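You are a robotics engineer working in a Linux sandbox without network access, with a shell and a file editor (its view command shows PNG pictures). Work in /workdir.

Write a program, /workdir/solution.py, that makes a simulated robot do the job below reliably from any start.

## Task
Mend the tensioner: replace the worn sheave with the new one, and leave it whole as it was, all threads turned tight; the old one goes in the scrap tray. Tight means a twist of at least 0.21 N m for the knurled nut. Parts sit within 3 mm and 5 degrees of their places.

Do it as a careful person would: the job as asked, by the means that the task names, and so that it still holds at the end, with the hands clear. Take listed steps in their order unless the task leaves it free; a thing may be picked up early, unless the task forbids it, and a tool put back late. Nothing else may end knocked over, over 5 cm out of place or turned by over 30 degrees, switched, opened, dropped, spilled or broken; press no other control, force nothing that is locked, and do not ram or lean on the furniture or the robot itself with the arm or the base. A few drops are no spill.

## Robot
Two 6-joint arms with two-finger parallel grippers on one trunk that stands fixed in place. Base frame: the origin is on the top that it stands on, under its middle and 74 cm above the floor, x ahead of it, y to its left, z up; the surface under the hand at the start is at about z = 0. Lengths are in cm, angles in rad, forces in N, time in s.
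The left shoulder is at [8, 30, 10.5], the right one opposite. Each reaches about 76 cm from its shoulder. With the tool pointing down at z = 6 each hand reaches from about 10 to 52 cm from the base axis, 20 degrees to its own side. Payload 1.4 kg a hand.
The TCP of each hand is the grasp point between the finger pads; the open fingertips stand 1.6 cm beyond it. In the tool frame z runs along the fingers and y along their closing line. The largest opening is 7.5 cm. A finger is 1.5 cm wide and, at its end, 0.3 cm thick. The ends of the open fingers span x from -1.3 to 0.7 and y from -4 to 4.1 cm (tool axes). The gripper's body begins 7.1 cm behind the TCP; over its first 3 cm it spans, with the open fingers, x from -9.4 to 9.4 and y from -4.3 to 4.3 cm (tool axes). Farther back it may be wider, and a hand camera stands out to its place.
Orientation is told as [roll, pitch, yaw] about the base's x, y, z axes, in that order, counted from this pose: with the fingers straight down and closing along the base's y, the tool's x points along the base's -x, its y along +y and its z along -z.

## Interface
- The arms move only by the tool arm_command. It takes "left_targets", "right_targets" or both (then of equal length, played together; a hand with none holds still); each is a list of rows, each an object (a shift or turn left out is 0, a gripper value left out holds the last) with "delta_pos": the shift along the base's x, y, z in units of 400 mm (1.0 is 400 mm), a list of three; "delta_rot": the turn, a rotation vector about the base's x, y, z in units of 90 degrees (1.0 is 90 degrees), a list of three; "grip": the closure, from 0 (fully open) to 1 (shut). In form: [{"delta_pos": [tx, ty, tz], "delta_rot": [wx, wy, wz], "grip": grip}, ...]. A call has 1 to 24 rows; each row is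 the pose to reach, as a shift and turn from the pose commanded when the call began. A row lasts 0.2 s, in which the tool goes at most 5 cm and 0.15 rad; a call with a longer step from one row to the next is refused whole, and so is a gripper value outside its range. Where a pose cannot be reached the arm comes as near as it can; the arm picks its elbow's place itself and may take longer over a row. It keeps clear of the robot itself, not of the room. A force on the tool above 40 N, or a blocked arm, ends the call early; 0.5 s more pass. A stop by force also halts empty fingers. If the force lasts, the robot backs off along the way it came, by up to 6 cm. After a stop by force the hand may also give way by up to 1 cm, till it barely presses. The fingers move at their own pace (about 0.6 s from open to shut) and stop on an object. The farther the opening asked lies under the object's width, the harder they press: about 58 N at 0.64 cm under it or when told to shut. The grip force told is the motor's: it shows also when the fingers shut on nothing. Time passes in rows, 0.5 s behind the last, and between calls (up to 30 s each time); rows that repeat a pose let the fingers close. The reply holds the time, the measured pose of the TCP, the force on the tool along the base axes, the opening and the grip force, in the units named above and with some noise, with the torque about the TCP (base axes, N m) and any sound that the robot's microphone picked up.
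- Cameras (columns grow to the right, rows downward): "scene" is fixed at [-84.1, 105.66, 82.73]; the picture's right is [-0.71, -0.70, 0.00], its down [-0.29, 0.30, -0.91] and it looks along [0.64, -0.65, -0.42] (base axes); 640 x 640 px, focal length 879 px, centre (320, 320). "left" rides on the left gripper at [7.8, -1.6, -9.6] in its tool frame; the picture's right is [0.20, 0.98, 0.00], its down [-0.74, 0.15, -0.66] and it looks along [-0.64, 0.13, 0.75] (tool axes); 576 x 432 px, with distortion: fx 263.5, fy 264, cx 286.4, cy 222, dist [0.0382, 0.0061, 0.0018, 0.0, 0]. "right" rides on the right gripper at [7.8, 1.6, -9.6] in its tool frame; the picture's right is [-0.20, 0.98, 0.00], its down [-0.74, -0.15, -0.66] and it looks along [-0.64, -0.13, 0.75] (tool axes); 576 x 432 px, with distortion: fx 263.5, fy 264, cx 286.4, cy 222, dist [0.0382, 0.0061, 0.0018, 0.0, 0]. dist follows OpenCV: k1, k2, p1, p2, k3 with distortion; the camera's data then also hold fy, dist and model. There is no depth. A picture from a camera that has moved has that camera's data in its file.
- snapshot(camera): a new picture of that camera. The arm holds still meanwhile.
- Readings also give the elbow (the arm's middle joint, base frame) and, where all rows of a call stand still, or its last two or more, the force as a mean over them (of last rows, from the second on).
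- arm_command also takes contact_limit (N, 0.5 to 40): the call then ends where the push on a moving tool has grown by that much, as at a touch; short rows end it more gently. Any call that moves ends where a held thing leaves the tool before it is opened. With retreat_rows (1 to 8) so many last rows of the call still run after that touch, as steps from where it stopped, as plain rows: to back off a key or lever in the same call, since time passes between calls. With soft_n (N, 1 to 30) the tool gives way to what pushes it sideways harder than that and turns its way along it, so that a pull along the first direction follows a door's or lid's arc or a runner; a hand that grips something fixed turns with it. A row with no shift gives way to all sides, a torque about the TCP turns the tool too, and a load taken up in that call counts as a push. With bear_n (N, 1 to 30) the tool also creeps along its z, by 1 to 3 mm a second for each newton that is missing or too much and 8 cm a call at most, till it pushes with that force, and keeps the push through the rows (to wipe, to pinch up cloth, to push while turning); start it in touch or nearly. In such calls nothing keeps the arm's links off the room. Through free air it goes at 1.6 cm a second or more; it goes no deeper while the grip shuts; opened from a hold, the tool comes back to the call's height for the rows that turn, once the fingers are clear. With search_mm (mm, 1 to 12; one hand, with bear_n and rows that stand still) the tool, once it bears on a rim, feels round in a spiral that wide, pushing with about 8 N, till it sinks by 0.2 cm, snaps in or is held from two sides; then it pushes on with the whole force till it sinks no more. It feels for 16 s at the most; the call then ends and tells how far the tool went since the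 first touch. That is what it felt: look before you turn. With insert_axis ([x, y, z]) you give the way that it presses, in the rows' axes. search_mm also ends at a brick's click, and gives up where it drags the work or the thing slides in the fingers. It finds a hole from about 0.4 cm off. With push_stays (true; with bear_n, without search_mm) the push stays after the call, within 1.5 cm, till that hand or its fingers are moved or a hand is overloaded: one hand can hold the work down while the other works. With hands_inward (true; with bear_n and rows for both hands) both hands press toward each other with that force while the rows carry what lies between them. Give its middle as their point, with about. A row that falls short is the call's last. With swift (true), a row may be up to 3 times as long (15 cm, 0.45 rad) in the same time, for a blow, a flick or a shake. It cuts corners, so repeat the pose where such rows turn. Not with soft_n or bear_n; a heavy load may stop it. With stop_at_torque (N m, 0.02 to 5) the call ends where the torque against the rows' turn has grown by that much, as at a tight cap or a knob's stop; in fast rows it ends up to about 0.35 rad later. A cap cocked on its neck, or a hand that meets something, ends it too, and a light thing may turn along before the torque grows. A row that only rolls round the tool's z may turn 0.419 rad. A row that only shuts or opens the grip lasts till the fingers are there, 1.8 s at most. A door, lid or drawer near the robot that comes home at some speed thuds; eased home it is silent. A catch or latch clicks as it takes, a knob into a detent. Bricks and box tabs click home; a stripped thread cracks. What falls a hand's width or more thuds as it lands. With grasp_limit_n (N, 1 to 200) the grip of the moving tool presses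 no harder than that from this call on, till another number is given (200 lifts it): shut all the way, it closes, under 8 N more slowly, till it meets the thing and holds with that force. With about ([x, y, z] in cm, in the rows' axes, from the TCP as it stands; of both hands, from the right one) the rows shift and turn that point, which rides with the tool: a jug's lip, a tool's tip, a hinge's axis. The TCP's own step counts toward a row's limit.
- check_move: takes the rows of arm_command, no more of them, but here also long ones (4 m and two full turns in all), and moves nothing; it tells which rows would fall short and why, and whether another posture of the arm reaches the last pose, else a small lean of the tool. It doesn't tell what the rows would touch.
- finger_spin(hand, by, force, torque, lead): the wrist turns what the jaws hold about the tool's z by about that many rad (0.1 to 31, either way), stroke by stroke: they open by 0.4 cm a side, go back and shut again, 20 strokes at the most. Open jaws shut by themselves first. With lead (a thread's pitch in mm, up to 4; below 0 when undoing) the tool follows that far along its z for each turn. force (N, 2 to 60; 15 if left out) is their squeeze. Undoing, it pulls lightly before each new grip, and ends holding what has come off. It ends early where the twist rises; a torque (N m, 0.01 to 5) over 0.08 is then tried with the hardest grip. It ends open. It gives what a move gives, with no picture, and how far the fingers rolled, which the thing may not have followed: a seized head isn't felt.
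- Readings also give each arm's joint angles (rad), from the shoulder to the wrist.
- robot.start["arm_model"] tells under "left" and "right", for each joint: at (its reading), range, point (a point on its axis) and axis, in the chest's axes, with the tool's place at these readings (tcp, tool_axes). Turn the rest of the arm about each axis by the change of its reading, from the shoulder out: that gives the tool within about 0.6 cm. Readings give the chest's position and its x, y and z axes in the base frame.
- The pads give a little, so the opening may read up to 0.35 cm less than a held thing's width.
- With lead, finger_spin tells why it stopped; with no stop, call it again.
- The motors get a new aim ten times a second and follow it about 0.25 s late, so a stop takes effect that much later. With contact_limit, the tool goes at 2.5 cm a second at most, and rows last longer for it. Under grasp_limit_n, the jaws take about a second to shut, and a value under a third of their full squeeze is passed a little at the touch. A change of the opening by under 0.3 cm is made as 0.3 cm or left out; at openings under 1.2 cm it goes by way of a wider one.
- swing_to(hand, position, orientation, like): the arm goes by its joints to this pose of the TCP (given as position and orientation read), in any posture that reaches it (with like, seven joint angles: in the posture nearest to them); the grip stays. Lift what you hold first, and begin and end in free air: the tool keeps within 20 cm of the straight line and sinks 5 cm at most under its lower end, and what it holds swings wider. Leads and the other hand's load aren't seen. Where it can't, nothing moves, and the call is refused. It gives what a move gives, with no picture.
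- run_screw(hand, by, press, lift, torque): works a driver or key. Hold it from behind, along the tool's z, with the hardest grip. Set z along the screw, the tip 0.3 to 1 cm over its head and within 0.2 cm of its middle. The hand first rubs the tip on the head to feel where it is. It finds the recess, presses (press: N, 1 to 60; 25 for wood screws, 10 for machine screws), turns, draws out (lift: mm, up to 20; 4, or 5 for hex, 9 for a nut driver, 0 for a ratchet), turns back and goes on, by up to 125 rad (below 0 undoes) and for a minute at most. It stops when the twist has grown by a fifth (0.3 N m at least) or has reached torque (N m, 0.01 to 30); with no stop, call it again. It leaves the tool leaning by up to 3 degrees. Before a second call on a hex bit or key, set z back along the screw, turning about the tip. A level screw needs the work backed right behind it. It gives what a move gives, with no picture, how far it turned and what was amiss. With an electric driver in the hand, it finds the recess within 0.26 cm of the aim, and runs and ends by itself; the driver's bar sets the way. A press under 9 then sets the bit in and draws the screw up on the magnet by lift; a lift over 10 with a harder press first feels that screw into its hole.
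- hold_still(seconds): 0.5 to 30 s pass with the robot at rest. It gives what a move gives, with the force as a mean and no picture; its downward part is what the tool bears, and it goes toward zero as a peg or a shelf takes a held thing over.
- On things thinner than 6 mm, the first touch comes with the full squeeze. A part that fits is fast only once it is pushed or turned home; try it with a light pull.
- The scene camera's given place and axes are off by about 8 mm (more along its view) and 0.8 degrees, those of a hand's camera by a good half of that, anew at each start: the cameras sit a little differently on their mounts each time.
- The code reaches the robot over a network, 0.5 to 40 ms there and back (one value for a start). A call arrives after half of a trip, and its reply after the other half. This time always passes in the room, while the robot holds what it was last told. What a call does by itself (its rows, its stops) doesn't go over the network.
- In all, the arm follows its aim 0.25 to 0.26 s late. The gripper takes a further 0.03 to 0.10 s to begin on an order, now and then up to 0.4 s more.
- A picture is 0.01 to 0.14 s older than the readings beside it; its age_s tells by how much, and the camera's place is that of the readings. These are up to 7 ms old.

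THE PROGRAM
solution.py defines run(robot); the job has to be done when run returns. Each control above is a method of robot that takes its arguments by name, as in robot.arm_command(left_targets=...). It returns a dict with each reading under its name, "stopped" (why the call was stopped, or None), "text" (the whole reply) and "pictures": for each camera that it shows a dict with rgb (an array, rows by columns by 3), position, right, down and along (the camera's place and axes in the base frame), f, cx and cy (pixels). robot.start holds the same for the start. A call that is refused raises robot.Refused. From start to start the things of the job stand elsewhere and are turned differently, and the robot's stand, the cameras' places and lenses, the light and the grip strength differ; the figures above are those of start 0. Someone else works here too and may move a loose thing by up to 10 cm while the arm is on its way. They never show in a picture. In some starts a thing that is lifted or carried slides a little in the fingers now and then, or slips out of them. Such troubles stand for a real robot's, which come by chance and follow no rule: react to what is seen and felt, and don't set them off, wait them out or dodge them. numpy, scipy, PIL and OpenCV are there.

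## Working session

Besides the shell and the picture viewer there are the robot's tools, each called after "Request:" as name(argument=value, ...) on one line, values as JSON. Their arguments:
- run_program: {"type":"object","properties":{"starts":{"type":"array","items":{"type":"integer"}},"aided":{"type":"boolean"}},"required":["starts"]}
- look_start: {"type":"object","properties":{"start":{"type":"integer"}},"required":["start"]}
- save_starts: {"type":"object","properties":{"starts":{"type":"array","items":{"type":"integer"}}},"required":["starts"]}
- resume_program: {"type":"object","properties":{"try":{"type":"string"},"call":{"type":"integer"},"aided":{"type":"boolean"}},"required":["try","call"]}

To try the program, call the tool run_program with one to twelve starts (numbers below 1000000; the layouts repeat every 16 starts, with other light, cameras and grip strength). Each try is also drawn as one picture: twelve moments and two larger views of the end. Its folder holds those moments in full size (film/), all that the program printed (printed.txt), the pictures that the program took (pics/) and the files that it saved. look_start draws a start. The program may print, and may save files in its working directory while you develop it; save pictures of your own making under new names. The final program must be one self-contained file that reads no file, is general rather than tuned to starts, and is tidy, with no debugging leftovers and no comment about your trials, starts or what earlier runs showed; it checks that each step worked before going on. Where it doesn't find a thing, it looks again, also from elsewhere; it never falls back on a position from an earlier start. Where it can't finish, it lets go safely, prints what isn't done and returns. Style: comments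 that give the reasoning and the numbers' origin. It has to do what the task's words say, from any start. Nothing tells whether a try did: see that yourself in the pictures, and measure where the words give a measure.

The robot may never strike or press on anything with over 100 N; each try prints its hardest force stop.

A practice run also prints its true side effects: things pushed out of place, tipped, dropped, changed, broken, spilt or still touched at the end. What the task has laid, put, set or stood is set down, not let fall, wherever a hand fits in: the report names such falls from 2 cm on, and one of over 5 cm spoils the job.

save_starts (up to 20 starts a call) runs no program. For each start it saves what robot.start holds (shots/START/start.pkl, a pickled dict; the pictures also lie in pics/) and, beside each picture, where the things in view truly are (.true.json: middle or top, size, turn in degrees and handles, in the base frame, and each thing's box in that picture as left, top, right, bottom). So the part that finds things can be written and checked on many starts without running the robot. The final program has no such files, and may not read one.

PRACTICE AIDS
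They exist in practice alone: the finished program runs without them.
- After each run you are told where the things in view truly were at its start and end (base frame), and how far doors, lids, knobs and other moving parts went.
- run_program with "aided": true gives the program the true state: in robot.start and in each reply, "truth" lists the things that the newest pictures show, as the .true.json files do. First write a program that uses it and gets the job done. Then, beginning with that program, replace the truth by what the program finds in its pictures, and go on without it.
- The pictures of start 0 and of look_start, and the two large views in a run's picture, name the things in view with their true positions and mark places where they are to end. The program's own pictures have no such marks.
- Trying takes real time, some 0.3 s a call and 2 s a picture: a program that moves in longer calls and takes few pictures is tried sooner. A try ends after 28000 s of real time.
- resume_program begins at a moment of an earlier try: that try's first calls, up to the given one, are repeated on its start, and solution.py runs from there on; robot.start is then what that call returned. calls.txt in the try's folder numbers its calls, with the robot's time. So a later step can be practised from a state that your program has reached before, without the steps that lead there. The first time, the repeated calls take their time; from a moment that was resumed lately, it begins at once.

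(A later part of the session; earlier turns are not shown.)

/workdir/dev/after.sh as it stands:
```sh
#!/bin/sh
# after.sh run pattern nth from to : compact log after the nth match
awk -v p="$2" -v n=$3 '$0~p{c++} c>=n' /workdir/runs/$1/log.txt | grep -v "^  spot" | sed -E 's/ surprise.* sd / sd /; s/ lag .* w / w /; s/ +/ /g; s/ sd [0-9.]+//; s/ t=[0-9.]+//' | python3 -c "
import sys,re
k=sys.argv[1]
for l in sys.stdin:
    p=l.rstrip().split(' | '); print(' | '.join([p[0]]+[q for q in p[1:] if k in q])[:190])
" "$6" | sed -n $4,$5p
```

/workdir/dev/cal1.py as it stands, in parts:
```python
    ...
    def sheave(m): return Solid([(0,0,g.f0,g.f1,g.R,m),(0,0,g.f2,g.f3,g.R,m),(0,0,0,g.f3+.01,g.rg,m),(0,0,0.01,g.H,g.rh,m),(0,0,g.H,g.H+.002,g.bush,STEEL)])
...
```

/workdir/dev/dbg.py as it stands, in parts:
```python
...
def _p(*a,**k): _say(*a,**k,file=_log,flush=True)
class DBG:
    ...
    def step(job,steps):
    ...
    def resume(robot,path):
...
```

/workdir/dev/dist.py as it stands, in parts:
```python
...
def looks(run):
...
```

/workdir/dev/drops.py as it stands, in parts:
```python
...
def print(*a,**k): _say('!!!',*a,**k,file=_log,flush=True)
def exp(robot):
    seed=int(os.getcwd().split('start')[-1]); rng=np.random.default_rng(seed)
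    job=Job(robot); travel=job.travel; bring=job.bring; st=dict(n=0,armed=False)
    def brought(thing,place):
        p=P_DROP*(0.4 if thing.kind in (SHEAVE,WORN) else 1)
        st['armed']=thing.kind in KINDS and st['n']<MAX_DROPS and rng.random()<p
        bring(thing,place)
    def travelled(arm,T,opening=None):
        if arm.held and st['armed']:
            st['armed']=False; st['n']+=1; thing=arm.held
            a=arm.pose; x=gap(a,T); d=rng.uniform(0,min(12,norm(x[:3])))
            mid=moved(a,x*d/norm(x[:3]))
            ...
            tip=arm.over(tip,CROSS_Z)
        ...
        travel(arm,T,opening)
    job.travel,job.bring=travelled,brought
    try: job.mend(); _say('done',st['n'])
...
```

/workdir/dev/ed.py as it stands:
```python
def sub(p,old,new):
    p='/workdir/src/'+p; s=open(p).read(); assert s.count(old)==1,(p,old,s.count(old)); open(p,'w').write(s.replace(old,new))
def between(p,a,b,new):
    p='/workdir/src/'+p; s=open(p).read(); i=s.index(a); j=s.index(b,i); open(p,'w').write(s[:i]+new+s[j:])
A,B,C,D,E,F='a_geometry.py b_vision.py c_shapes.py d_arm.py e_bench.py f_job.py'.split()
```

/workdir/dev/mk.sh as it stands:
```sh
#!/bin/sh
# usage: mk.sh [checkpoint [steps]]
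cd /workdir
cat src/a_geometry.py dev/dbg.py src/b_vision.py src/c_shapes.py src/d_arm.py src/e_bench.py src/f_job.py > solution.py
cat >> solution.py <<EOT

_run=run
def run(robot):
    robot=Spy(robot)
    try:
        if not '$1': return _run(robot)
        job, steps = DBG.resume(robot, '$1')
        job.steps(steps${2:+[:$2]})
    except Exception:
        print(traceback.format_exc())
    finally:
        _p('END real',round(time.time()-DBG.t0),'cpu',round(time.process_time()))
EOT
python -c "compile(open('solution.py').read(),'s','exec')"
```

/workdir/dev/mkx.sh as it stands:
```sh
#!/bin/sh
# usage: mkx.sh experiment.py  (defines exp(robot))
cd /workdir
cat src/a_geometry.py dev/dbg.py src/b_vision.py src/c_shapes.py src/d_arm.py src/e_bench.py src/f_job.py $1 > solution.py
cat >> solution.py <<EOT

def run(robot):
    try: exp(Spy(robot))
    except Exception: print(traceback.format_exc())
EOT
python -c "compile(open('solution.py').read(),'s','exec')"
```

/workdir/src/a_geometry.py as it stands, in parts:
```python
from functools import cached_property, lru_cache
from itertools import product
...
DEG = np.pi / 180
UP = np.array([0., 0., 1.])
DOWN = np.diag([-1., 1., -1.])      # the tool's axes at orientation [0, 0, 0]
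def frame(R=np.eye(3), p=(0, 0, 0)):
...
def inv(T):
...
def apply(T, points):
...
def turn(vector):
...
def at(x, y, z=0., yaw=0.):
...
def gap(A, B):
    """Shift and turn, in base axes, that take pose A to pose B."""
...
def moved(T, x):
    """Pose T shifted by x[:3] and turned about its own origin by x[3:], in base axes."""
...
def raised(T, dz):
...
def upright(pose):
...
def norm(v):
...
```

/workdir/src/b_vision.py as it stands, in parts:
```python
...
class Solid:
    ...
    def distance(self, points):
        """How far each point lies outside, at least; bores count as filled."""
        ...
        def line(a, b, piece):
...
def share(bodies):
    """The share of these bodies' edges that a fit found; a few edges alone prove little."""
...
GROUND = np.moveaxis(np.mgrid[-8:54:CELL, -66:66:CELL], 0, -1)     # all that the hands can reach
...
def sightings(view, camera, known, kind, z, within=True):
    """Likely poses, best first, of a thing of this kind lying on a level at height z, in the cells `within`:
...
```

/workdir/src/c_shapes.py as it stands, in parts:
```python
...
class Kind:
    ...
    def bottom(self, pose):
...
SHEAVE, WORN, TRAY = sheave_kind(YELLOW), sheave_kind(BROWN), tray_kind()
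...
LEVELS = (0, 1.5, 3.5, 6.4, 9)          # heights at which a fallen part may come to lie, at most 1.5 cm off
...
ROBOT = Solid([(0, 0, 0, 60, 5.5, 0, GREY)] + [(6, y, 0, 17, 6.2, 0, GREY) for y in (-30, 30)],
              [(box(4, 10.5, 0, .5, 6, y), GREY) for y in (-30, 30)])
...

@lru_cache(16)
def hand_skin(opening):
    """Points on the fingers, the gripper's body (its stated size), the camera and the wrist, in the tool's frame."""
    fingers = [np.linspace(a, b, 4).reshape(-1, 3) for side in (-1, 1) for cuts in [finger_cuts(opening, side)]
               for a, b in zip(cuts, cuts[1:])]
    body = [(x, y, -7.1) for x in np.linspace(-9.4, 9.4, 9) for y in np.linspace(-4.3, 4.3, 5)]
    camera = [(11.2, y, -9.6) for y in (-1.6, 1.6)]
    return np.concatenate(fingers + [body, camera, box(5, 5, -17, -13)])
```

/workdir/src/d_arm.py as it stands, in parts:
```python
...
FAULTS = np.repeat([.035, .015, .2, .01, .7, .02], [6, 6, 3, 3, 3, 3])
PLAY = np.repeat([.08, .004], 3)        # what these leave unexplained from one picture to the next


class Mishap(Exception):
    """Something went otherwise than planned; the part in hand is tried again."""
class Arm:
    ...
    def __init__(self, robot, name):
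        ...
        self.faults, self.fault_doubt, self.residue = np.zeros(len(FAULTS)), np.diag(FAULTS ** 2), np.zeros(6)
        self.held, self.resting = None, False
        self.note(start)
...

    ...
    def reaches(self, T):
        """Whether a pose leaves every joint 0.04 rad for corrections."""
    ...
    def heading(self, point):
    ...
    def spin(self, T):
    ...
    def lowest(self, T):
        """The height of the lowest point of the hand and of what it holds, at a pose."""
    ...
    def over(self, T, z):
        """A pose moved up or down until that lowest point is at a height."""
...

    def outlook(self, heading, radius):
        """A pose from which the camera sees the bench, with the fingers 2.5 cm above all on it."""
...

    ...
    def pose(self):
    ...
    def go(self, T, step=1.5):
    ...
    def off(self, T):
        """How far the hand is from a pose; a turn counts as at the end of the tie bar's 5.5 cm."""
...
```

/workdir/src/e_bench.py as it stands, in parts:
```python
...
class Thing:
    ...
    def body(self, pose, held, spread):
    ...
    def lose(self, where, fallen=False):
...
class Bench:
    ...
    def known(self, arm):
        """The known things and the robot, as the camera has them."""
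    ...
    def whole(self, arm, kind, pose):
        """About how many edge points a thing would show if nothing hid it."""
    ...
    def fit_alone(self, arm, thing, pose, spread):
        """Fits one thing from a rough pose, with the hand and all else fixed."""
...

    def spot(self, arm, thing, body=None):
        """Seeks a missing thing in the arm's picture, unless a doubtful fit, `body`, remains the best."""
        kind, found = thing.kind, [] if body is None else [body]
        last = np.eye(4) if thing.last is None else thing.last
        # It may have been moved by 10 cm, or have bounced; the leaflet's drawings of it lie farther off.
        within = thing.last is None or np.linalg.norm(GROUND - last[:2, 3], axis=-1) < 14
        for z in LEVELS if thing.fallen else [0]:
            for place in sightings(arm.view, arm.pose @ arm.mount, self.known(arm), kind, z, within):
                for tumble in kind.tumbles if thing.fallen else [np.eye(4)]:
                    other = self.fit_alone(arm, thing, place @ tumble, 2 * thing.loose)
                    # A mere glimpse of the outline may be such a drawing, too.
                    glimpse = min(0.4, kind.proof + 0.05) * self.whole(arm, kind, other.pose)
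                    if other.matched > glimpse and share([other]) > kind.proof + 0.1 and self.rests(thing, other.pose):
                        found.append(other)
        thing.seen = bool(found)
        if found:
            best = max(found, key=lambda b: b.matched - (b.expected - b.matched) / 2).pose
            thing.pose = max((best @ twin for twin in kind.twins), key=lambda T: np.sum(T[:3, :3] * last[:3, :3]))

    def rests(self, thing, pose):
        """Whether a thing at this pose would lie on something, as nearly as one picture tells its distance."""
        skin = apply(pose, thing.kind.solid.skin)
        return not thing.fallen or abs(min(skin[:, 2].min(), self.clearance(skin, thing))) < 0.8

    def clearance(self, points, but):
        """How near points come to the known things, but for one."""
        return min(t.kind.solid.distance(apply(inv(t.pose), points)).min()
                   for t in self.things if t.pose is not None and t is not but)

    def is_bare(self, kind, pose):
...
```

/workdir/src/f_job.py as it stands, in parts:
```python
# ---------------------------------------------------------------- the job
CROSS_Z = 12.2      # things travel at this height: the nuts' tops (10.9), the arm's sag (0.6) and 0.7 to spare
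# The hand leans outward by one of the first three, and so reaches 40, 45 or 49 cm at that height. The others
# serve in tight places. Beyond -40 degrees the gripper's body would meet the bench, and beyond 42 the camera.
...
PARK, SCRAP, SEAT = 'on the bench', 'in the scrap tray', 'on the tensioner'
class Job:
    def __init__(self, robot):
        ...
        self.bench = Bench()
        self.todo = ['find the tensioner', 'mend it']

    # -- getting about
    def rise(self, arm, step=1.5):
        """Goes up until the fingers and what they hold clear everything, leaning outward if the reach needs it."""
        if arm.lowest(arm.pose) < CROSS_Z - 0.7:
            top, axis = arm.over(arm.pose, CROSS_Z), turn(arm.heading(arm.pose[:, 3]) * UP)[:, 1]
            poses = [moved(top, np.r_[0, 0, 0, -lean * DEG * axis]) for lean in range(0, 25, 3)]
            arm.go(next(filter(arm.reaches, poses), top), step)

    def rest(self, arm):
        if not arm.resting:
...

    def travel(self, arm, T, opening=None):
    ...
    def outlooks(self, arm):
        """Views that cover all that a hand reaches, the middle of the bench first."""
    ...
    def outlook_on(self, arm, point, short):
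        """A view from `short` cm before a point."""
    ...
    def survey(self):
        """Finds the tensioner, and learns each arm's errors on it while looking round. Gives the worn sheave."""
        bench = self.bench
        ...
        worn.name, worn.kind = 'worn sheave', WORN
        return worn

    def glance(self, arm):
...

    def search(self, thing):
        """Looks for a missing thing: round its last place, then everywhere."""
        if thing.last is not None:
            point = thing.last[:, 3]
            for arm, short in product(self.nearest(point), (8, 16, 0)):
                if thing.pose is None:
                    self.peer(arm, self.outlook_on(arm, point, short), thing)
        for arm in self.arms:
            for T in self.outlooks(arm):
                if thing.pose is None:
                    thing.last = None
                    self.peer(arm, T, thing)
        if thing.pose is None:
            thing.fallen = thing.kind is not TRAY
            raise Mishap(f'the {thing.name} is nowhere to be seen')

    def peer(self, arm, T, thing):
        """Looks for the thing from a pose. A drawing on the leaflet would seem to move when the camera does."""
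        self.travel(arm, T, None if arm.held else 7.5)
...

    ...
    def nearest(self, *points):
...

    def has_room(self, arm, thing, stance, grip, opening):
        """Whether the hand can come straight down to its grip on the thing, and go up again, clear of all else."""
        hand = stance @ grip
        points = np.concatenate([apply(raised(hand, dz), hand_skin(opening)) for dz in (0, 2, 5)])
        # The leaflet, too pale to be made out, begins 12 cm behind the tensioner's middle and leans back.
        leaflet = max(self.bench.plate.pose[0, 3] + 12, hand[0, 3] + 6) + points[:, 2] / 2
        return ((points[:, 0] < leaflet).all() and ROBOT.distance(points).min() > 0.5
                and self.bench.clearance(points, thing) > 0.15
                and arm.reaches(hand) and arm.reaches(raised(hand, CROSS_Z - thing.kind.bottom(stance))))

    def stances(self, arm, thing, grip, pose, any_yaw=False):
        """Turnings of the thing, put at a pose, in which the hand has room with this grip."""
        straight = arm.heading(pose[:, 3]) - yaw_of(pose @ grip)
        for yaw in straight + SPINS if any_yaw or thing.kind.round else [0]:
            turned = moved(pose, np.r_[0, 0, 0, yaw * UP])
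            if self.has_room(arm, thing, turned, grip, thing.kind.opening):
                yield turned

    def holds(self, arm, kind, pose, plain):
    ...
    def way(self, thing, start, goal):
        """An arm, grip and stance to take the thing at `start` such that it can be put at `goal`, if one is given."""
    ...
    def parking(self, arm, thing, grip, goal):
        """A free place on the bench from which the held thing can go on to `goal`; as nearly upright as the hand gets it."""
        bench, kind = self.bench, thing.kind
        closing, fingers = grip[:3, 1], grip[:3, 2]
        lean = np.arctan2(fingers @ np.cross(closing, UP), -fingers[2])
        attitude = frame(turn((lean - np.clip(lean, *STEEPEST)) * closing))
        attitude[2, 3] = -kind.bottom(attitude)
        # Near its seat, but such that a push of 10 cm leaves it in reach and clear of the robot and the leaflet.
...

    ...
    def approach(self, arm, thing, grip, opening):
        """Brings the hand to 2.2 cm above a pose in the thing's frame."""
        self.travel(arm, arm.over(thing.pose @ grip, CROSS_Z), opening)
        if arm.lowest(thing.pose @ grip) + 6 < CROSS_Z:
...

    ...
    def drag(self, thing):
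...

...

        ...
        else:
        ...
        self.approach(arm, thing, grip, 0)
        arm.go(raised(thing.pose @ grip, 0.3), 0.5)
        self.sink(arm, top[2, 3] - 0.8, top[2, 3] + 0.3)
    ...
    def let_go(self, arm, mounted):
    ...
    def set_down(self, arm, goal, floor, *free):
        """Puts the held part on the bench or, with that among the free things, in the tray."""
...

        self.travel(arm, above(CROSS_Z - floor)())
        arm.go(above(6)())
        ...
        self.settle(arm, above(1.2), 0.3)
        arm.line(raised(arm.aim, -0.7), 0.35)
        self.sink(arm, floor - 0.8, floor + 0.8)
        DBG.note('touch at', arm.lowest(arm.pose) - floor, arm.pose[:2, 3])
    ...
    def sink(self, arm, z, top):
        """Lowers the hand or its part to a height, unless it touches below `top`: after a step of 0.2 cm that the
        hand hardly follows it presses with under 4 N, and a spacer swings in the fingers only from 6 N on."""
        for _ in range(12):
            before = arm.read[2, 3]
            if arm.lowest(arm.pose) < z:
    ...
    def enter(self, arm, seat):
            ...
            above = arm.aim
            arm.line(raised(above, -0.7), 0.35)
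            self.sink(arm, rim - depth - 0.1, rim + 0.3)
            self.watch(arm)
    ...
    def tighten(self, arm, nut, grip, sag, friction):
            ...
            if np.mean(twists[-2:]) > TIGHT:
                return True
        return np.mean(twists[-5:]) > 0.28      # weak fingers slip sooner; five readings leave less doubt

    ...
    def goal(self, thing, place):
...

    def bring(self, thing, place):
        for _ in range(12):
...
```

```bash
cd /workdir; sh dev/after.sh 035_start40005 "DROP right upper spacer" 2 1 400 "upper spacer" | grep -E "truth|!!!|drag|look.*spacer|turned" | cut -c1-150 | head -70
```

```text
!!! Trying again: dropped on purpose.
 truth: shaft spacer [8.7, -11.7, 1.3] y22.0 t90
 look 150 [559] r pos [ 13.76 -10.59 15.04] 185/198 | right upper spacer 15/19 [ 10.03 -15.03 1.7 ] tilt 77
 look 151 [562] r pos [ 10.17 -14.59 8.14] 113/121 | right upper spacer 35/35 [ 10.35 -14.94 1.38] tilt 89
!!! Trying again: the right upper spacer is not where it was.
 look 152 [569] l pos [ 9.79 -14.05 8.47] 54/54 | right upper spacer 16/62 [ 10.52 -15.08 1.23] tilt 41
!!! Trying again: the right upper spacer is not where it was.
 look 153 [573] l pos [ 9.97 -14.29 7.95] 0/0 | right upper spacer 34/38 [ 9.89 -14.26 1.25] tilt 28
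!!! Trying again: the right upper spacer is not where it was.
 drag [-2. 3.46 0. ] 14.0 59.99999999999999
 look 154 [580] r pos [ 10.43 -14.86 10.22] 33/34 | right upper spacer 34/36 [ 9.93 -14.04 1.28] tilt 90
 look 155 [582] r pos [ 10.55 -14.89 6.59] 19/19 | right upper spacer 53/57 [ 9.93 -14.07 1.28] tilt 89
 truth: shaft spacer [7.4, -8.9, 1.3] y22.0 t90
 look 157 [595] r pos [ 12.33 -10.11 15.08] 161/173 | right upper spacer 19/26 [ 8.36 -11.3 1.42] tilt 116
 look 158 [598] r pos [ 8.9 -11.92 7.93] 83/89 | right upper spacer 49/52 [ 8.42 -11.3 1.26] tilt 90
!!! Trying again: the right upper spacer is not where it was.
 look 159 [602] r pos [ 8.59 -12.15 9.13] 127/138 | right upper spacer 34/34 [ 8.39 -11.58 1.76] tilt 148
!!! Trying again: the right arm stopped: out of reach.
 drag [2. 3.46 0. ] 8.0 -29.999999999999996
 look 160 [607] r pos [ 8.21 -11.81 10.11] 86/92 | right upper spacer 8/44 [ 8.44 -11.62 1.66] tilt 141
!!! Trying again: the right upper spacer is not where it was.
 look 161 [611] r pos [ 9.03 -12.04 8. ] 90/101 | right upper spacer 53/56 [ 8.41 -11.3 1.23] tilt 89
 look 162 [613] r pos [ 8.93 -12.34 4.3 ] 69/82 | right upper spacer 62/68 [ 8.42 -11.38 1.33] tilt 90
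 look 163 [616] r pos [ 8.9 -12.37 2.05] 65/80 | right upper spacer 67/79 [ 8.45 -11.44 1.36] tilt 91
 look 164 [618] r pos [ 8.96 -12.38 2.08] 56/73 | right upper spacer 68/80 [ 8.48 -11.45 1.37] tilt 92
 look 165 [620] r pos [ 9. -12.42 2.12] 60/78 | right upper spacer 68/80 [ 8.47 -11.46 1.37] tilt 92
 truth: shaft spacer [7.5, -8.9, 13.2] y22.0 t90
 look 166 [623] r pos [ 9.05 -12.53 14.04] 100/107 | right upper spacer 46/55 [ 8.52 -11.49 13.29] ax [ 26. -51.] in [-0.8 0. 1.14]
!!! Trying again: the right arm stopped: out of reach.
!!! Trying again: the right arm stopped: out of reach.
 truth: shaft spacer [16.7, -7.7, 6.8] y-146.0 t152
 look 167 [629] r pos [18.17 -9.87 8.06] 73/75 | right upper spacer 51/55 [18.05 -9.8 6.67] ax [-23.8 14.4] in [-0.79 0. 1.14]
 truth: shaft spacer [16.6, -7.8, 4.9] y-146.0 t152
 look 168 [631] r pos [ 18.09 -10.02 6.13] 68/68 | right upper spacer 51/55 [17.99 -9.93 4.75] ax [-24.1 14. ] in [-0.79 0. 1.14]
 truth: shaft spacer [16.7, -7.7, 4.0] y-147.0 t152; scrap tray [23.1, -23.8, 1.6] y-76.0 t0
 look 169 [636] r pos [18.21 -9.96 5.07] 63/66 | right upper spacer 51/55 [18.1 -9.89 3.69] ax [-23.6 15. ] in [-0.79 0.01 1.14]
 truth: shaft spacer [16.6, -7.8, 3.9] y-146.0 t151; scrap tray [23.1, -23.7, 1.6] y-76.0 t0
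 look 170 [641] r pos [ 18.07 -10.04 5.03] 64/65 | right upper spacer 52/55 [17.96 -9.98 3.65] ax [-24. 14.6] in [-0.79 0.01 1.14]
 truth: worn sheave [23.5, -23.8, 1.6] y-130.0 t0
 look 171 [646] r pos [ 18.01 -10.06 5.04] 64/65 | right upper spacer 52/55 [17.91 -9.98 3.66] ax [-24.5 14. ] in [-0.79 0.01 1.14]
 truth: shaft spacer [16.6, -7.7, 3.9] y-146.0 t152; worn sheave [23.5, -23.7, 1.6] y-130.0 t0
 look 172 [651] r pos [18.05 -9.99 5.06] 63/66 | right upper spacer 52/55 [17.94 -9.91 3.68] ax [-24. 14.4] in [-0.79 0.01 1.14]
!!! Trying again: the hand does not get to its place.
 truth: shaft spacer [16.5, -7.7, 7.0] y-145.0 t151
 look 173 [655] r pos [18.01 -9.95 8.32] 73/74 | right upper spacer 53/56 [17.91 -9.88 6.83] ax [-24.6 14.5] in [-0.87 0.01 1.22]
 truth: shaft spacer [16.8, -7.8, 4.7] y-146.0 t151
 look 174 [657] r pos [ 18.26 -10.06 6.03] 69/70 | right upper spacer 52/56 [18.15 -9.99 4.53] ax [-24.2 14.7] in [-0.88 0.01 1.23]
 truth: shaft spacer [16.8, -7.8, 4.0] y-146.0 t152
 look 175 [662] r pos [ 18.3 -10.02 5.22] 65/66 | right upper spacer 53/56 [18.16 -9.96 3.7 ] ax [-23.3 15.1] in [-0.89 0.01 1.24]
 truth: shaft spacer [16.6, -7.8, 4.0] y-146.0 t152; scrap tray [23.1, -23.6, 1.6] y-76.0 t0
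 look 176 [667] r pos [ 18.14 -10.13 5.25] 64/64 | right upper spacer 52/56 [ 18.02 -10.05 3.74] ax [-24. 14.] in [-0.88 0.01 1.24]
 truth: shaft spacer [16.7, -7.7, 3.9] y-146.0 t151; worn sheave [23.5, -23.6, 1.6] y-130.0 t0
 look 177 [672] r pos [ 18.15 -10.02 5.19] 65/66 | right upper spacer 53/56 [18.04 -9.95 3.66] ax [-24.1 14.5] in [-0.89 0.01 1.24]
 truth: scrap tray [23.0, -23.5, 1.6] y-76.0 t0
 look 178 [677] r pos [18.12 -9.99 5.17] 64/66 | right upper spacer 53/56 [18.01 -9.91 3.65] ax [-24.1 14.4] in [-0.89 0.01 1.24]
!!! Trying again: the hand does not get to its place.
!!! Given up the right upper spacer could not be put on the tensioner
```

```bash
cd /workdir; sh dev/after.sh 035_start40005 "DROP tie bar" 1 1 110 "tie bar" | grep -E "truth|!!!|drag|look.*bar|turned" | cut -c1-150 | head -40;  sh dev/after.sh 035_start40006 "DROP left nut" 1 1 110 "left nut" | grep -E "truth|!!!|drag|look.*nut|turned" | cut -c1-150 | head -40
```

```text
!!! Trying again: dropped on purpose.
 truth: tie bar [21.0, 6.7, 1.4] y-85.0 t44; knurled nut [18.3, 11.8, 0.7] y-175.0 t0; knurled nut [19.4, 0.0, 0.7] y-100.0 t0
 look 64 [262] l pos [19.88 18.64 15.07] 184/194 | tie bar 77/79 [20.68 4.72 0.86] tilt 44 yaw 99.3
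 drag [0. 4. 0.] 8.0 0.0
 look 65 [265] l pos [20.81 5.32 10.61] 284/294 | tie bar 115/115 [20.65 4.78 0.97] tilt 44 yaw 99.6
 look 66 [267] l pos [20.91 5.05 6.51] 258/283 | tie bar 147/147 [20.67 4.8 0.91] tilt 44 yaw 98.7
 truth: tie bar [21.1, 6.7, 1.3] y-85.0 t39
 look 68 [276] l pos [18.93 11.68 14.83] 254/268 | tie bar 82/83 [20.63 5.07 1.29] tilt 41 yaw 101.4
 drag [0. 4. 0.] 8.0 0.0
 look 69 [279] l pos [20.94 5.26 10.87] 286/299 | tie bar 107/108 [20.77 4.92 0.92] tilt 40 yaw 99.6
 look 70 [281] l pos [20.78 5.12 6.33] 257/283 | tie bar 142/145 [20.84 4.9 0.79] tilt 39 yaw 98.6
 truth: tie bar [21.0, 7.2, 1.3] y-83.0 t34; knurled nut [17.8, 11.8, 0.7] y-171.0 t0; knurled nut [19.3, 0.0, 0.7] y-100.0 t0
 look 72 [295] l pos [18.93 11.68 14.87] 256/270 | tie bar 82/82 [20.57 5.42 0.87] tilt 36 yaw 102.6
 drag [0. 4. 0.] 8.0 0.0
 look 73 [298] l pos [20.92 5.39 10.26] 286/304 | tie bar 106/107 [20.62 5.38 0.78] tilt 35 yaw 101.4
 look 74 [300] l pos [20.73 5.63 6.13] 265/291 | tie bar 142/142 [20.64 5.36 0.74] tilt 35 yaw 101.5
 truth: tie bar [20.9, 8.1, 1.2] y-81.0 t29; knurled nut [17.4, 12.0, 0.7] y-163.0 t0
 look 76 [314] l pos [19.09 12.19 15.03] 250/262 | tie bar 83/84 [20.47 6.29 0.75] tilt 31 yaw 103.6
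 drag [0. 4. 0.] 8.0 0.0
 look 77 [317] l pos [20.51 6.48 10.26] 272/290 | tie bar 106/107 [20.5 6.25 0.71] tilt 31 yaw 103.4
 look 78 [319] l pos [20.59 6.49 6. ] 284/309 | tie bar 135/141 [20.53 6.22 0.65] tilt 30 yaw 103.1
 truth: tie bar [21.3, 8.5, 0.5] y-81.0 t0; knurled nut [17.3, 12.0, 0.7] y-161.0 t0
 look 80 [331] l pos [18.65 12.83 15.08] 240/252 | tie bar 81/83 [21.15 6.63 -0.22] tilt 1 yaw 103.9
 look 81 [334] l pos [20.77 6.73 8.04] 315/337 | tie bar 103/111 [21.16 6.53 -0.14] tilt 1 yaw 104.2
 look 82 [336] l pos [21.01 6.85 3.87] 207/227 | tie bar 145/148 [21.12 6.68 -0.11] tilt 2 yaw 103.9
 look 83 [341] l pos [21.08 6.92 1.81] 150/160 | tie bar 171/180 [21.06 6.71 -0.04] tilt 3 yaw 104.1
 truth: tie bar [21.0, 8.6, 12.6] y-81.0 t1
 look 84 [344] l pos [20.74 7.05 13.84] 190/198 | tie bar 123/127 [20.82 6.86 12.09] ax [-0.4 -0.7] in [0.05 0.01 1.75] yaw 103.7
 truth: tie bar [32.2, 32.9, 6.4] y-30.0 t1
 look 85 [347] l pos [29.8 32.06 7.91] 92/98 | tie bar 128/128 [30.04 31.97 5.87] ax [-0.8 0.5] in [0.08 0.02 2.06] yaw 154.8
 truth: tie bar [32.3, 32.8, 4.4] y-30.0 t1
 look 86 [349] l pos [29.9 31.9 5.88] 90/94 | tie bar 127/127 [30.13 31.82 3.81] ax [-0.4 0.4] in [0.07 0.03 2.08] yaw 154.7
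 truth: tie bar [32.1, 32.9, 1.7] y-30.0 t1
 look 87 [351] l pos [29.78 31.96 3.19] 65/68 | tie bar 126/128 [29.99 31.9 1.09] ax [0.2 0.1] in [0.07 0.04 2.11] yaw 154.7
!!! Trying again: dropped on purpose.
 truth: knurled nut [27.5, -3.7, 7.2] y-91.0 t0
 look 56 [229] r pos [22.23 -8.9 14.84] 324/342 | left nut 23/37 [27.36 -4.58 6.31] tilt 17
 look 57 [231] r pos [26.57 -4.68 13.8 ] 337/357 | left nut 33/48 [27.16 -4.74 6.32] tilt 2
 look 58 [233] r pos [26.89 -4.82 10.36] 358/373 | left nut 27/55 [27.24 -4.8 6.28] tilt 1
!!! Trying again: the left nut is not where it was.
 look 59 [236] r pos [ 32.71 -10.03 13.67] 241/261 | left nut 0/58 [33.98 -9.52 9.51] tilt 31
!!! Trying again: the left nut is not where it was.
 look 61 [240] r pos [ 23.67 -17.15 14.96] 303/320 | left nut 3/4 [26.93 -5.24 7.4 ] tilt 8
 look 62 [242] r pos [26.29 -4.99 13.86] 333/354 | left nut 21/47 [26.93 -5.08 6.82] tilt 19
 look 63 [245] r pos [27.04 -4.9 10. ] 371/383 | left nut 19/28 [27.85 -4.99 5.78] tilt 1
!!! Trying again: the left nut is not where it was.
 look 64 [248] r pos [32.77 -9.91 13.79] 309/323 | left nut 9/54 [33.66 -9.28 9.4 ] tilt 40
!!! Trying again: the left nut is not where it was.
 look 66 [252] r pos [ 23.45 -16.94 14.98] 300/315 | left nut 0/2 [27.12 -4.57 6.3 ] tilt 4
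 look 67 [254] r pos [26.74 -4.59 13.9 ] 348/358 | left nut 29/43 [27.29 -4.86 6.08] tilt 2
 look 68 [257] r pos [26.7 -4.86 10.43] 363/380 | left nut 18/47 [27.56 -4.92 6.02] tilt 0
!!! Trying again: the left nut is not where it was.
 drag [3.46 2. 0. ] 14.0 0.0
 look 69 [260] r pos [33.69 -9.96 13.86] 258/275 | left nut 0/54 [34.56 -9.21 9.48] tilt 65
!!! Trying again: the left nut is not where it was.
 look 71 [264] r pos [ 24.26 -16.86 14.89] 298/317 | left nut 6/9 [27.64 -4.09 6.24] tilt 6
 drag [-3.46 2. 0. ] 8.0 0.0
 look 72 [266] r pos [27.01 -4.42 13.82] 255/264 | left nut 29/44 [27.25 -4.63 6.17] tilt 1
 look 73 [269] r pos [26.9 -4.72 11.6 ] 264/278 | left nut 34/50 [27.1 -4.75 6.44] tilt 2
 truth: knurled nut [12.1, -0.4, 1.4] y-9.0 t90
 look 75 [289] r pos [ 16.58 -13.64 15.08] 277/284 | left nut 27/30 [11.41 -3.3 1.2 ] tilt 90
 look 76 [292] r pos [11.51 -2.75 8.33] 100/102 | left nut 49/51 [11.43 -3.41 1.35] tilt 90
 look 77 [294] r pos [11.44 -2.75 4.1 ] 97/100 | left nut 57/58 [11.49 -3.32 1.31] tilt 91
 look 78 [298] r pos [11.51 -2.8 2.14] 74/79 | left nut 62/67 [11.47 -3.34 1.35] tilt 90
 truth: knurled nut [12.0, -0.4, 13.4] y-10.0 t91
 look 79 [301] r pos [11.39 -2.87 14.14] 110/113 | left nut 24/42 [11.37 -3.28 13.28] ax [ 4.8 57.1] in [ 0.55 -0. 0.78]
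 truth: shaft spacer [30.5, -4.5, 4.7] y-90.0 t0; knurled nut [18.6, -2.1, 7.4] y-17.0 t57
 look 80 [304] r pos [17.87 -4.32 7.88] 266/292 | left nut 40/42 [17.92 -4.22 6.95] ax [20.5 43.8] in [ 0.53 -0.01 0.77]
 truth: knurled nut [18.7, -1.9, 5.6] y-16.0 t56
 look 81 [306] r pos [18. -4.08 6.13] 305/349 | left nut 38/42 [18.07 -3.95 5.21] ax [20.4 43.4] in [ 0.52 -0.01 0.78]
 truth: knurled nut [18.7, -2.0, 2.3] y-16.0 t56
 look 82 [309] r pos [17.96 -4.21 2.82] 201/310 | left nut 39/42 [18.05 -4.06 1.9 ] ax [20.1 43.2] in [ 0.51 -0.01 0.79]
```

```bash
cd /workdir; cp -r src dev/src_v5; cat > /tmp/e1.py <<'E'
exec(open('/workdir/dev/ed.py').read())
# camera skin and margins
between(C,'@lru_cache(16)\ndef hand_skin','    fingers = [np.linspace','''@lru_cache(16)
def hand_skin(opening):
    """Points on the fingers, the gripper's body (its stated size), the camera and the wrist, in the tool's frame."""
''')
sub(C,"camera = [(11.2, y, -9.6) for y in (-1.6, 1.6)]","camera = [(11.2, y, -9.6) for y in np.linspace(-4, 4, 5)]")
# aloft
sub(D,'''    def outlook(self, heading, radius):''','''    def aloft(self, T):
        """The pose over T in which all that the hand bears is at CROSS_Z. The joints reach less up
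        there, so it may have to swing toward an outward lean."""
        easy = at(0, 0, 0, self.heading(T[:, 3])) @ frame(turn([0, -24 * DEG, 0]) @ turn(self.spin(T) * UP) @ DOWN)
        swing = gap(T, easy) * (0, 0, 0, 1, 1, 1)
        poses = [self.over(moved(T, s * swing), CROSS_Z) for s in np.linspace(0, 1, 9)]
        return next(filter(self.reaches, poses), poses[0])

    def outlook(self, heading, radius):''')
sub(F,"CROSS_Z = 12.2      # things travel at this height: the nuts' tops (10.9), the arm's sag (0.6) and 0.7 to spare\n","")
sub(D,"PLAY = np.repeat([.08, .004], 3)        # what these leave unexplained from one picture to the next\n","PLAY = np.repeat([.08, .004], 3)        # what these leave unexplained from one picture to the next\nCROSS_Z = 12.2      # things travel at this height: the nuts' tops (10.9), the arm's sag (0.6) and 0.7 to spare\n")
sub(D,"self.held, self.resting = None, False","self.held, self.resting, self.barred = None, False, []")
between(F,'    def rise(self','    def rest(self','''    def rise(self, arm, step=1.5):
        if arm.lowest(arm.pose) < CROSS_Z - 0.7:
            arm.go(arm.aloft(arm.pose), step)

''')
sub(F,"self.travel(arm, arm.over(thing.pose @ grip, CROSS_Z), opening)","self.travel(arm, arm.aloft(thing.pose @ grip), opening)")
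sub(F,"self.travel(arm, above(CROSS_Z - floor)())","self.travel(arm, arm.aloft(above(0)()))")
between(F,'    def has_room(','    def stances(','''    def has_room(self, arm, thing, stance, grip, opening):
        """Whether the hand can come straight down to its grip on the thing, and go up again, clear of all else."""
        hand, skin = stance @ grip, hand_skin(opening)
        if any(norm(gap(hand, pose) * np.repeat([1, 12], 3)) < 3.5 for pose in arm.barred):
            return False
        # The leaflet, too pale to be made out, begins 12 cm behind the tensioner's middle and leans back.
        leaflet = max(self.bench.plate.pose[0, 3] + 12, hand[0, 3] + 6)
        # The fingers are known to the millimetre; the bulk behind them is not, and the robot shuns itself by more.
        for piece, room in ((skin[:, 2] > -7, 0.15), (skin[:, 2] <= -7, 1.2)):
            points = np.concatenate([apply(raised(hand, dz), skin[piece]) for dz in (0, 2, 5)])
            if ((points[:, 0] - points[:, 2] / 2).max() > leaflet or ROBOT.distance(points).min() < 2.5 * room
                    or self.bench.clearance(points, thing) < room):
                return False
        # A steep lean is needed near the bench only.
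        lift = min(CROSS_Z - thing.kind.bottom(stance), 6 if -hand[2, 2] < np.cos(25 * DEG) else CROSS_Z)
        return arm.reaches(hand) and arm.reaches(raised(hand, lift))

''')
between(F,'    def search(self','    def peer(self','''    def search(self, thing):
        """Looks for a missing thing: round its last place, then everywhere, nearest first."""
        views = [(arm, T) for arm in self.arms for T in self.outlooks(arm)]
        if thing.last is not None:
            point = thing.last[:, 3]
            views.sort(key=lambda view: norm(view[1][:2, 3] - point[:2]))
            for arm, short in product(self.nearest(point), (8, 16, 0)):
                if thing.pose is None:
                    self.peer(arm, self.outlook_on(arm, point, short), thing)
        for view in views:
            if thing.pose is None:
                thing.last = None
                self.peer(*view, thing)
        if thing.pose is None:
            thing.fallen = thing.kind is not TRAY
            raise Mishap(f'the {thing.name} is nowhere to be seen')

''')
between(E,'    def spot(self, arm, thing','    def rests(self','''    def spot(self, arm, thing, body=None):
        """Seeks a missing thing in the arm's picture, unless a doubtful fit, `body`, remains the best."""
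        kind, found = thing.kind, [] if body is None else [body]
        last = np.eye(4) if thing.last is None else thing.last
        # It may have been moved by 10 cm, or have bounced; the leaflet's drawings of it lie farther off.
        within = thing.last is None or np.linalg.norm(GROUND - last[:2, 3], axis=-1) < 14
        # Free to lie anywhere and anyhow, a nut fits the clipboard's brown edge with up to 0.6 of its own.
        proof = kind.proof + (0.25 if thing.fallen and thing.last is None else 0.1)
        for z in LEVELS if thing.fallen else [0]:
            for place in sightings(arm.view, arm.pose @ arm.mount, self.known(arm), kind, z, within):
                for tumble in kind.tumbles if thing.fallen else [np.eye(4)]:
                    other = self.fit_alone(arm, thing, place @ tumble, 2 * thing.loose)
                    # A mere glimpse of the outline may be such a drawing, too.
                    glimpse = min(0.4, kind.proof + 0.05) * self.whole(arm, kind, other.pose)
                    if other.matched > glimpse and share([other]) > proof and self.rests(thing, other.pose):
                        found.append(other)

        def merit(body):
            """A ring looks alike at two tilts. Lying flat or on the rim is likelier, and so is lying as before."""
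            axis = body.pose[:3, 2]
            likely = 3 * (not 0.1 < abs(axis[2]) < 0.98) + 2 * (abs(axis @ last[:3, 2]) > 0.95)
            return body.matched - (body.expected - body.matched) / 2 + likely

        thing.seen = bool(found)
        if found:
            best = max(found, key=merit).pose
            thing.pose = max((best @ twin for twin in kind.twins), key=lambda T: np.sum(T[:3, :3] * last[:3, :3]))

''')
s=open('/workdir/src/'+F).read()
i=s.index('    def bring(self')
s=s[:i]+'''    def persist(self, step, *args):
        """Repeats a step until it tells that it is done. A part that has tumbled may need a dozen legs and looks."""
        for arm in self.arms:
            arm.barred = []
        for _ in range(16):
            try:
                if step(*args):
                    return
            except Mishap as mishap:
                print(f'Trying again: {mishap}.')
                self.recover()
        raise Mishap(f'it did not work to {self.todo[0]}')

    def recover(self):
        for arm in self.arms:
            if arm.lowest(arm.pose) < 5:        # something unseen may be in the way, so the next try goes otherwise
                arm.barred.append(arm.pose)
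            if arm.held and arm.opening < arm.held.kind.width - 0.8:
                arm.held.lose(upright(arm.pose @ arm.held.pose), fallen=True)
                arm.held = None

    def mend(self):
        bench = self.bench
        self.persist(self.survey)
        # Nothing is taken apart before all that the job needs is found.
        self.todo[0] = 'find the new sheave and the scrap tray'
        self.persist(lambda: self.search(bench.new) and self.search(bench.tray))
        stack, worn = next((stack, t) for stack in bench.stacks for t in stack if t.kind is WORN)
        bench.new.seat = worn.seat
        above = bench.nuts + [bench.bar] + stack[:stack.index(worn):-1]
        steps = [(t, PARK) for t in above] + [(worn, SCRAP)] + [(t, SEAT) for t in [bench.new] + above[::-1]]
        self.steps(steps)

    def steps(self, steps):
        while steps:
            self.todo = [f'put the {thing.name} {place}' for thing, place in steps]
            DBG.step(self, steps)
            self.persist(self.carry, *steps.pop(0))

    def withdraw(self):
        """Takes the hands away. What one still holds goes to a free place or, failing that, down where it is."""
        for arm in self.arms:
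            with suppress(Mishap):
                if arm.held:
                    spot = self.parking(arm, arm.held, inv(arm.held.pose), None)
                    self.set_down(arm, lambda: spot, 0)
            with suppress(Mishap):
                if arm.held:
                    self.sink(arm, -0.8, CROSS_Z)
                    self.let_go(arm, False)
            with suppress(Mishap):
                self.rest(arm)


def run(robot):
    job = Job(robot)
    try:
        job.mend()
    except Mishap as mishap:
        print(f'Given up: {mishap}. Not done: {"; ".join(job.todo)}.')
    finally:
        job.withdraw()
'''
open('/workdir/src/'+F,'w').write(s)
sub(F,'''        """Finds the tensioner, and learns each arm's errors on it while looking round. Gives the worn sheave."""''','''        """Finds the tensioner and its worn sheave, and learns each arm's errors on it while looking round."""''')
sub(F,"        return worn\n","        return True\n")
sub(F,"""            raise Mishap(f'the {thing.name} is nowhere to be seen')
""","""            raise Mishap(f'the {thing.name} is nowhere to be seen')
        return True
""")
sub(F,"""        for _ in range(12):
            before = arm.read[2, 3]""","""        for _ in range(int((arm.lowest(arm.pose) - z) / 0.2) + 6):
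            before = arm.read[2, 3]""")
sub(F,"self.todo = ['find the tensioner', 'mend it']","self.todo = ['find the tensioner and its worn sheave', 'replace the sheave']")
sub(A,"from functools","from contextlib import suppress\nfrom functools")
E
python /tmp/e1.py; sed -i 's/bring=job.bring/persist=job.persist/; s/job.travel,job.bring=travelled,brought/job.travel,job.persist=travelled,brought/' dev/drops.py
python - <<'E'
s=open('/workdir/dev/drops.py').read()
s=s.replace("""    def brought(thing,place):
""","""    def brought(step,thing=None,place=None):
        if thing is None: return persist(step)
""").replace("        bring(thing,place)","        persist(step,thing,place)").replace("    _p('END","    job.withdraw()\n    _p('END")
open('/workdir/dev/drops.py','w').write(s)
E
sed -i 's/job.steps(steps${2:+\[:$2\]})/job.steps(steps${2:+[:$2]}); job.withdraw()/' dev/mk.sh; cat dev/drops.py | head -12; grep withdraw dev/mk.sh
```

```text
P_DROP,MAX_DROPS,KINDS=0.45,4,(NUT,SPACER,BAR,SHEAVE,WORN)
def print(*a,**k): _say('!!!',*a,**k,file=_log,flush=True)
def exp(robot):
    seed=int(os.getcwd().split('start')[-1]); rng=np.random.default_rng(seed)
    job=Job(robot); travel=job.travel; persist=job.persist; st=dict(n=0,armed=False)
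    def brought(step,thing=None,place=None):
        if thing is None: return persist(step)
        p=P_DROP*(0.4 if thing.kind in (SHEAVE,WORN) else 1)
        st['armed']=thing.kind in KINDS and st['n']<MAX_DROPS and rng.random()<p
        persist(step,thing,place)
    def travelled(arm,T,opening=None):
        if arm.held and st['armed']:
        job.steps(steps${2:+[:$2]}); job.withdraw()
```

```bash
cd /workdir; cat > /tmp/e2.py <<'E'
exec(open('/workdir/dev/ed.py').read())
sub(F,"""        for _ in range(int((arm.lowest(arm.pose) - z) / 0.2) + 6):""","""        arm.line(raised(arm.aim, -0.7), 0.35)       # takes up the joints' friction
        for _ in range(int((arm.lowest(arm.pose) - z) / 0.2) + 6):""")
sub(F,"""        arm.line(raised(arm.aim, -0.7), 0.35)
        self.sink(arm, floor""","""        self.sink(arm, floor""")
sub(F,"""            arm.line(raised(above, -0.7), 0.35)
""","")
sub(F,"arm.go(raised(thing.pose @ grip, 0.3), 0.5)","arm.go(raised(thing.pose @ grip, 1), 0.5)")
sub(F,"""        bench, kind = self.bench, thing.kind
        skin = apply(thing.pose, kind.solid.skin)
        middle""","""        bench, kind = self.bench, thing.kind
        if thing.mounted:
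            raise Mishap(f'no hand can get at the {thing.name}')
        skin = apply(thing.pose, kind.solid.skin)
        middle""")
E
python /tmp/e2.py; sh dev/mkx.sh dev/drops.py; cat > /tmp/t3.py <<'E'
exec(open('/workdir/dev/off.py').read())
import glob
# plans for every checkpoint of an undisturbed run
for run in ('035_start40007',):
  for ck in sorted(glob.glob(f'/workdir/runs/{run}/ck_*'),key=lambda f:int(f.split('_')[-1][:-4])):
    job,steps=DBG.resume(None,ck[14:])
    for a in job.arms: a.barred=[]
    t,place=steps[0]; t0=time.time()
    w=job.way(t,t.pose,None if place is PARK else job.goal(t,place))
    print(t.name,place,w and (w[0].name,round(np.degrees(np.arccos(-w[1][2,2]))),round(np.degrees(w[0].spin(w[2]@w[1])))),round(time.time()-t0,1))
E
python /tmp/t3.py
```

```text
right nut on the bench ('left', 8, 0) 0.0
left nut on the bench ('left', 8, 0) 0.0
tie bar on the bench ('left', 8, -50) 0.0
right upper spacer on the bench ('left', 8, 0) 0.0
worn sheave in the scrap tray ('right', 14, 0) 0.0
new sheave on the tensioner ('left', 8, 0) 0.0
right upper spacer on the tensioner ('left', 8, 0) 0.0
tie bar on the tensioner ('left', 8, 1) 0.0
left nut on the tensioner ('left', 8, 30) 0.0
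right nut on the tensioner ('left', 8, 0) 0.0
```

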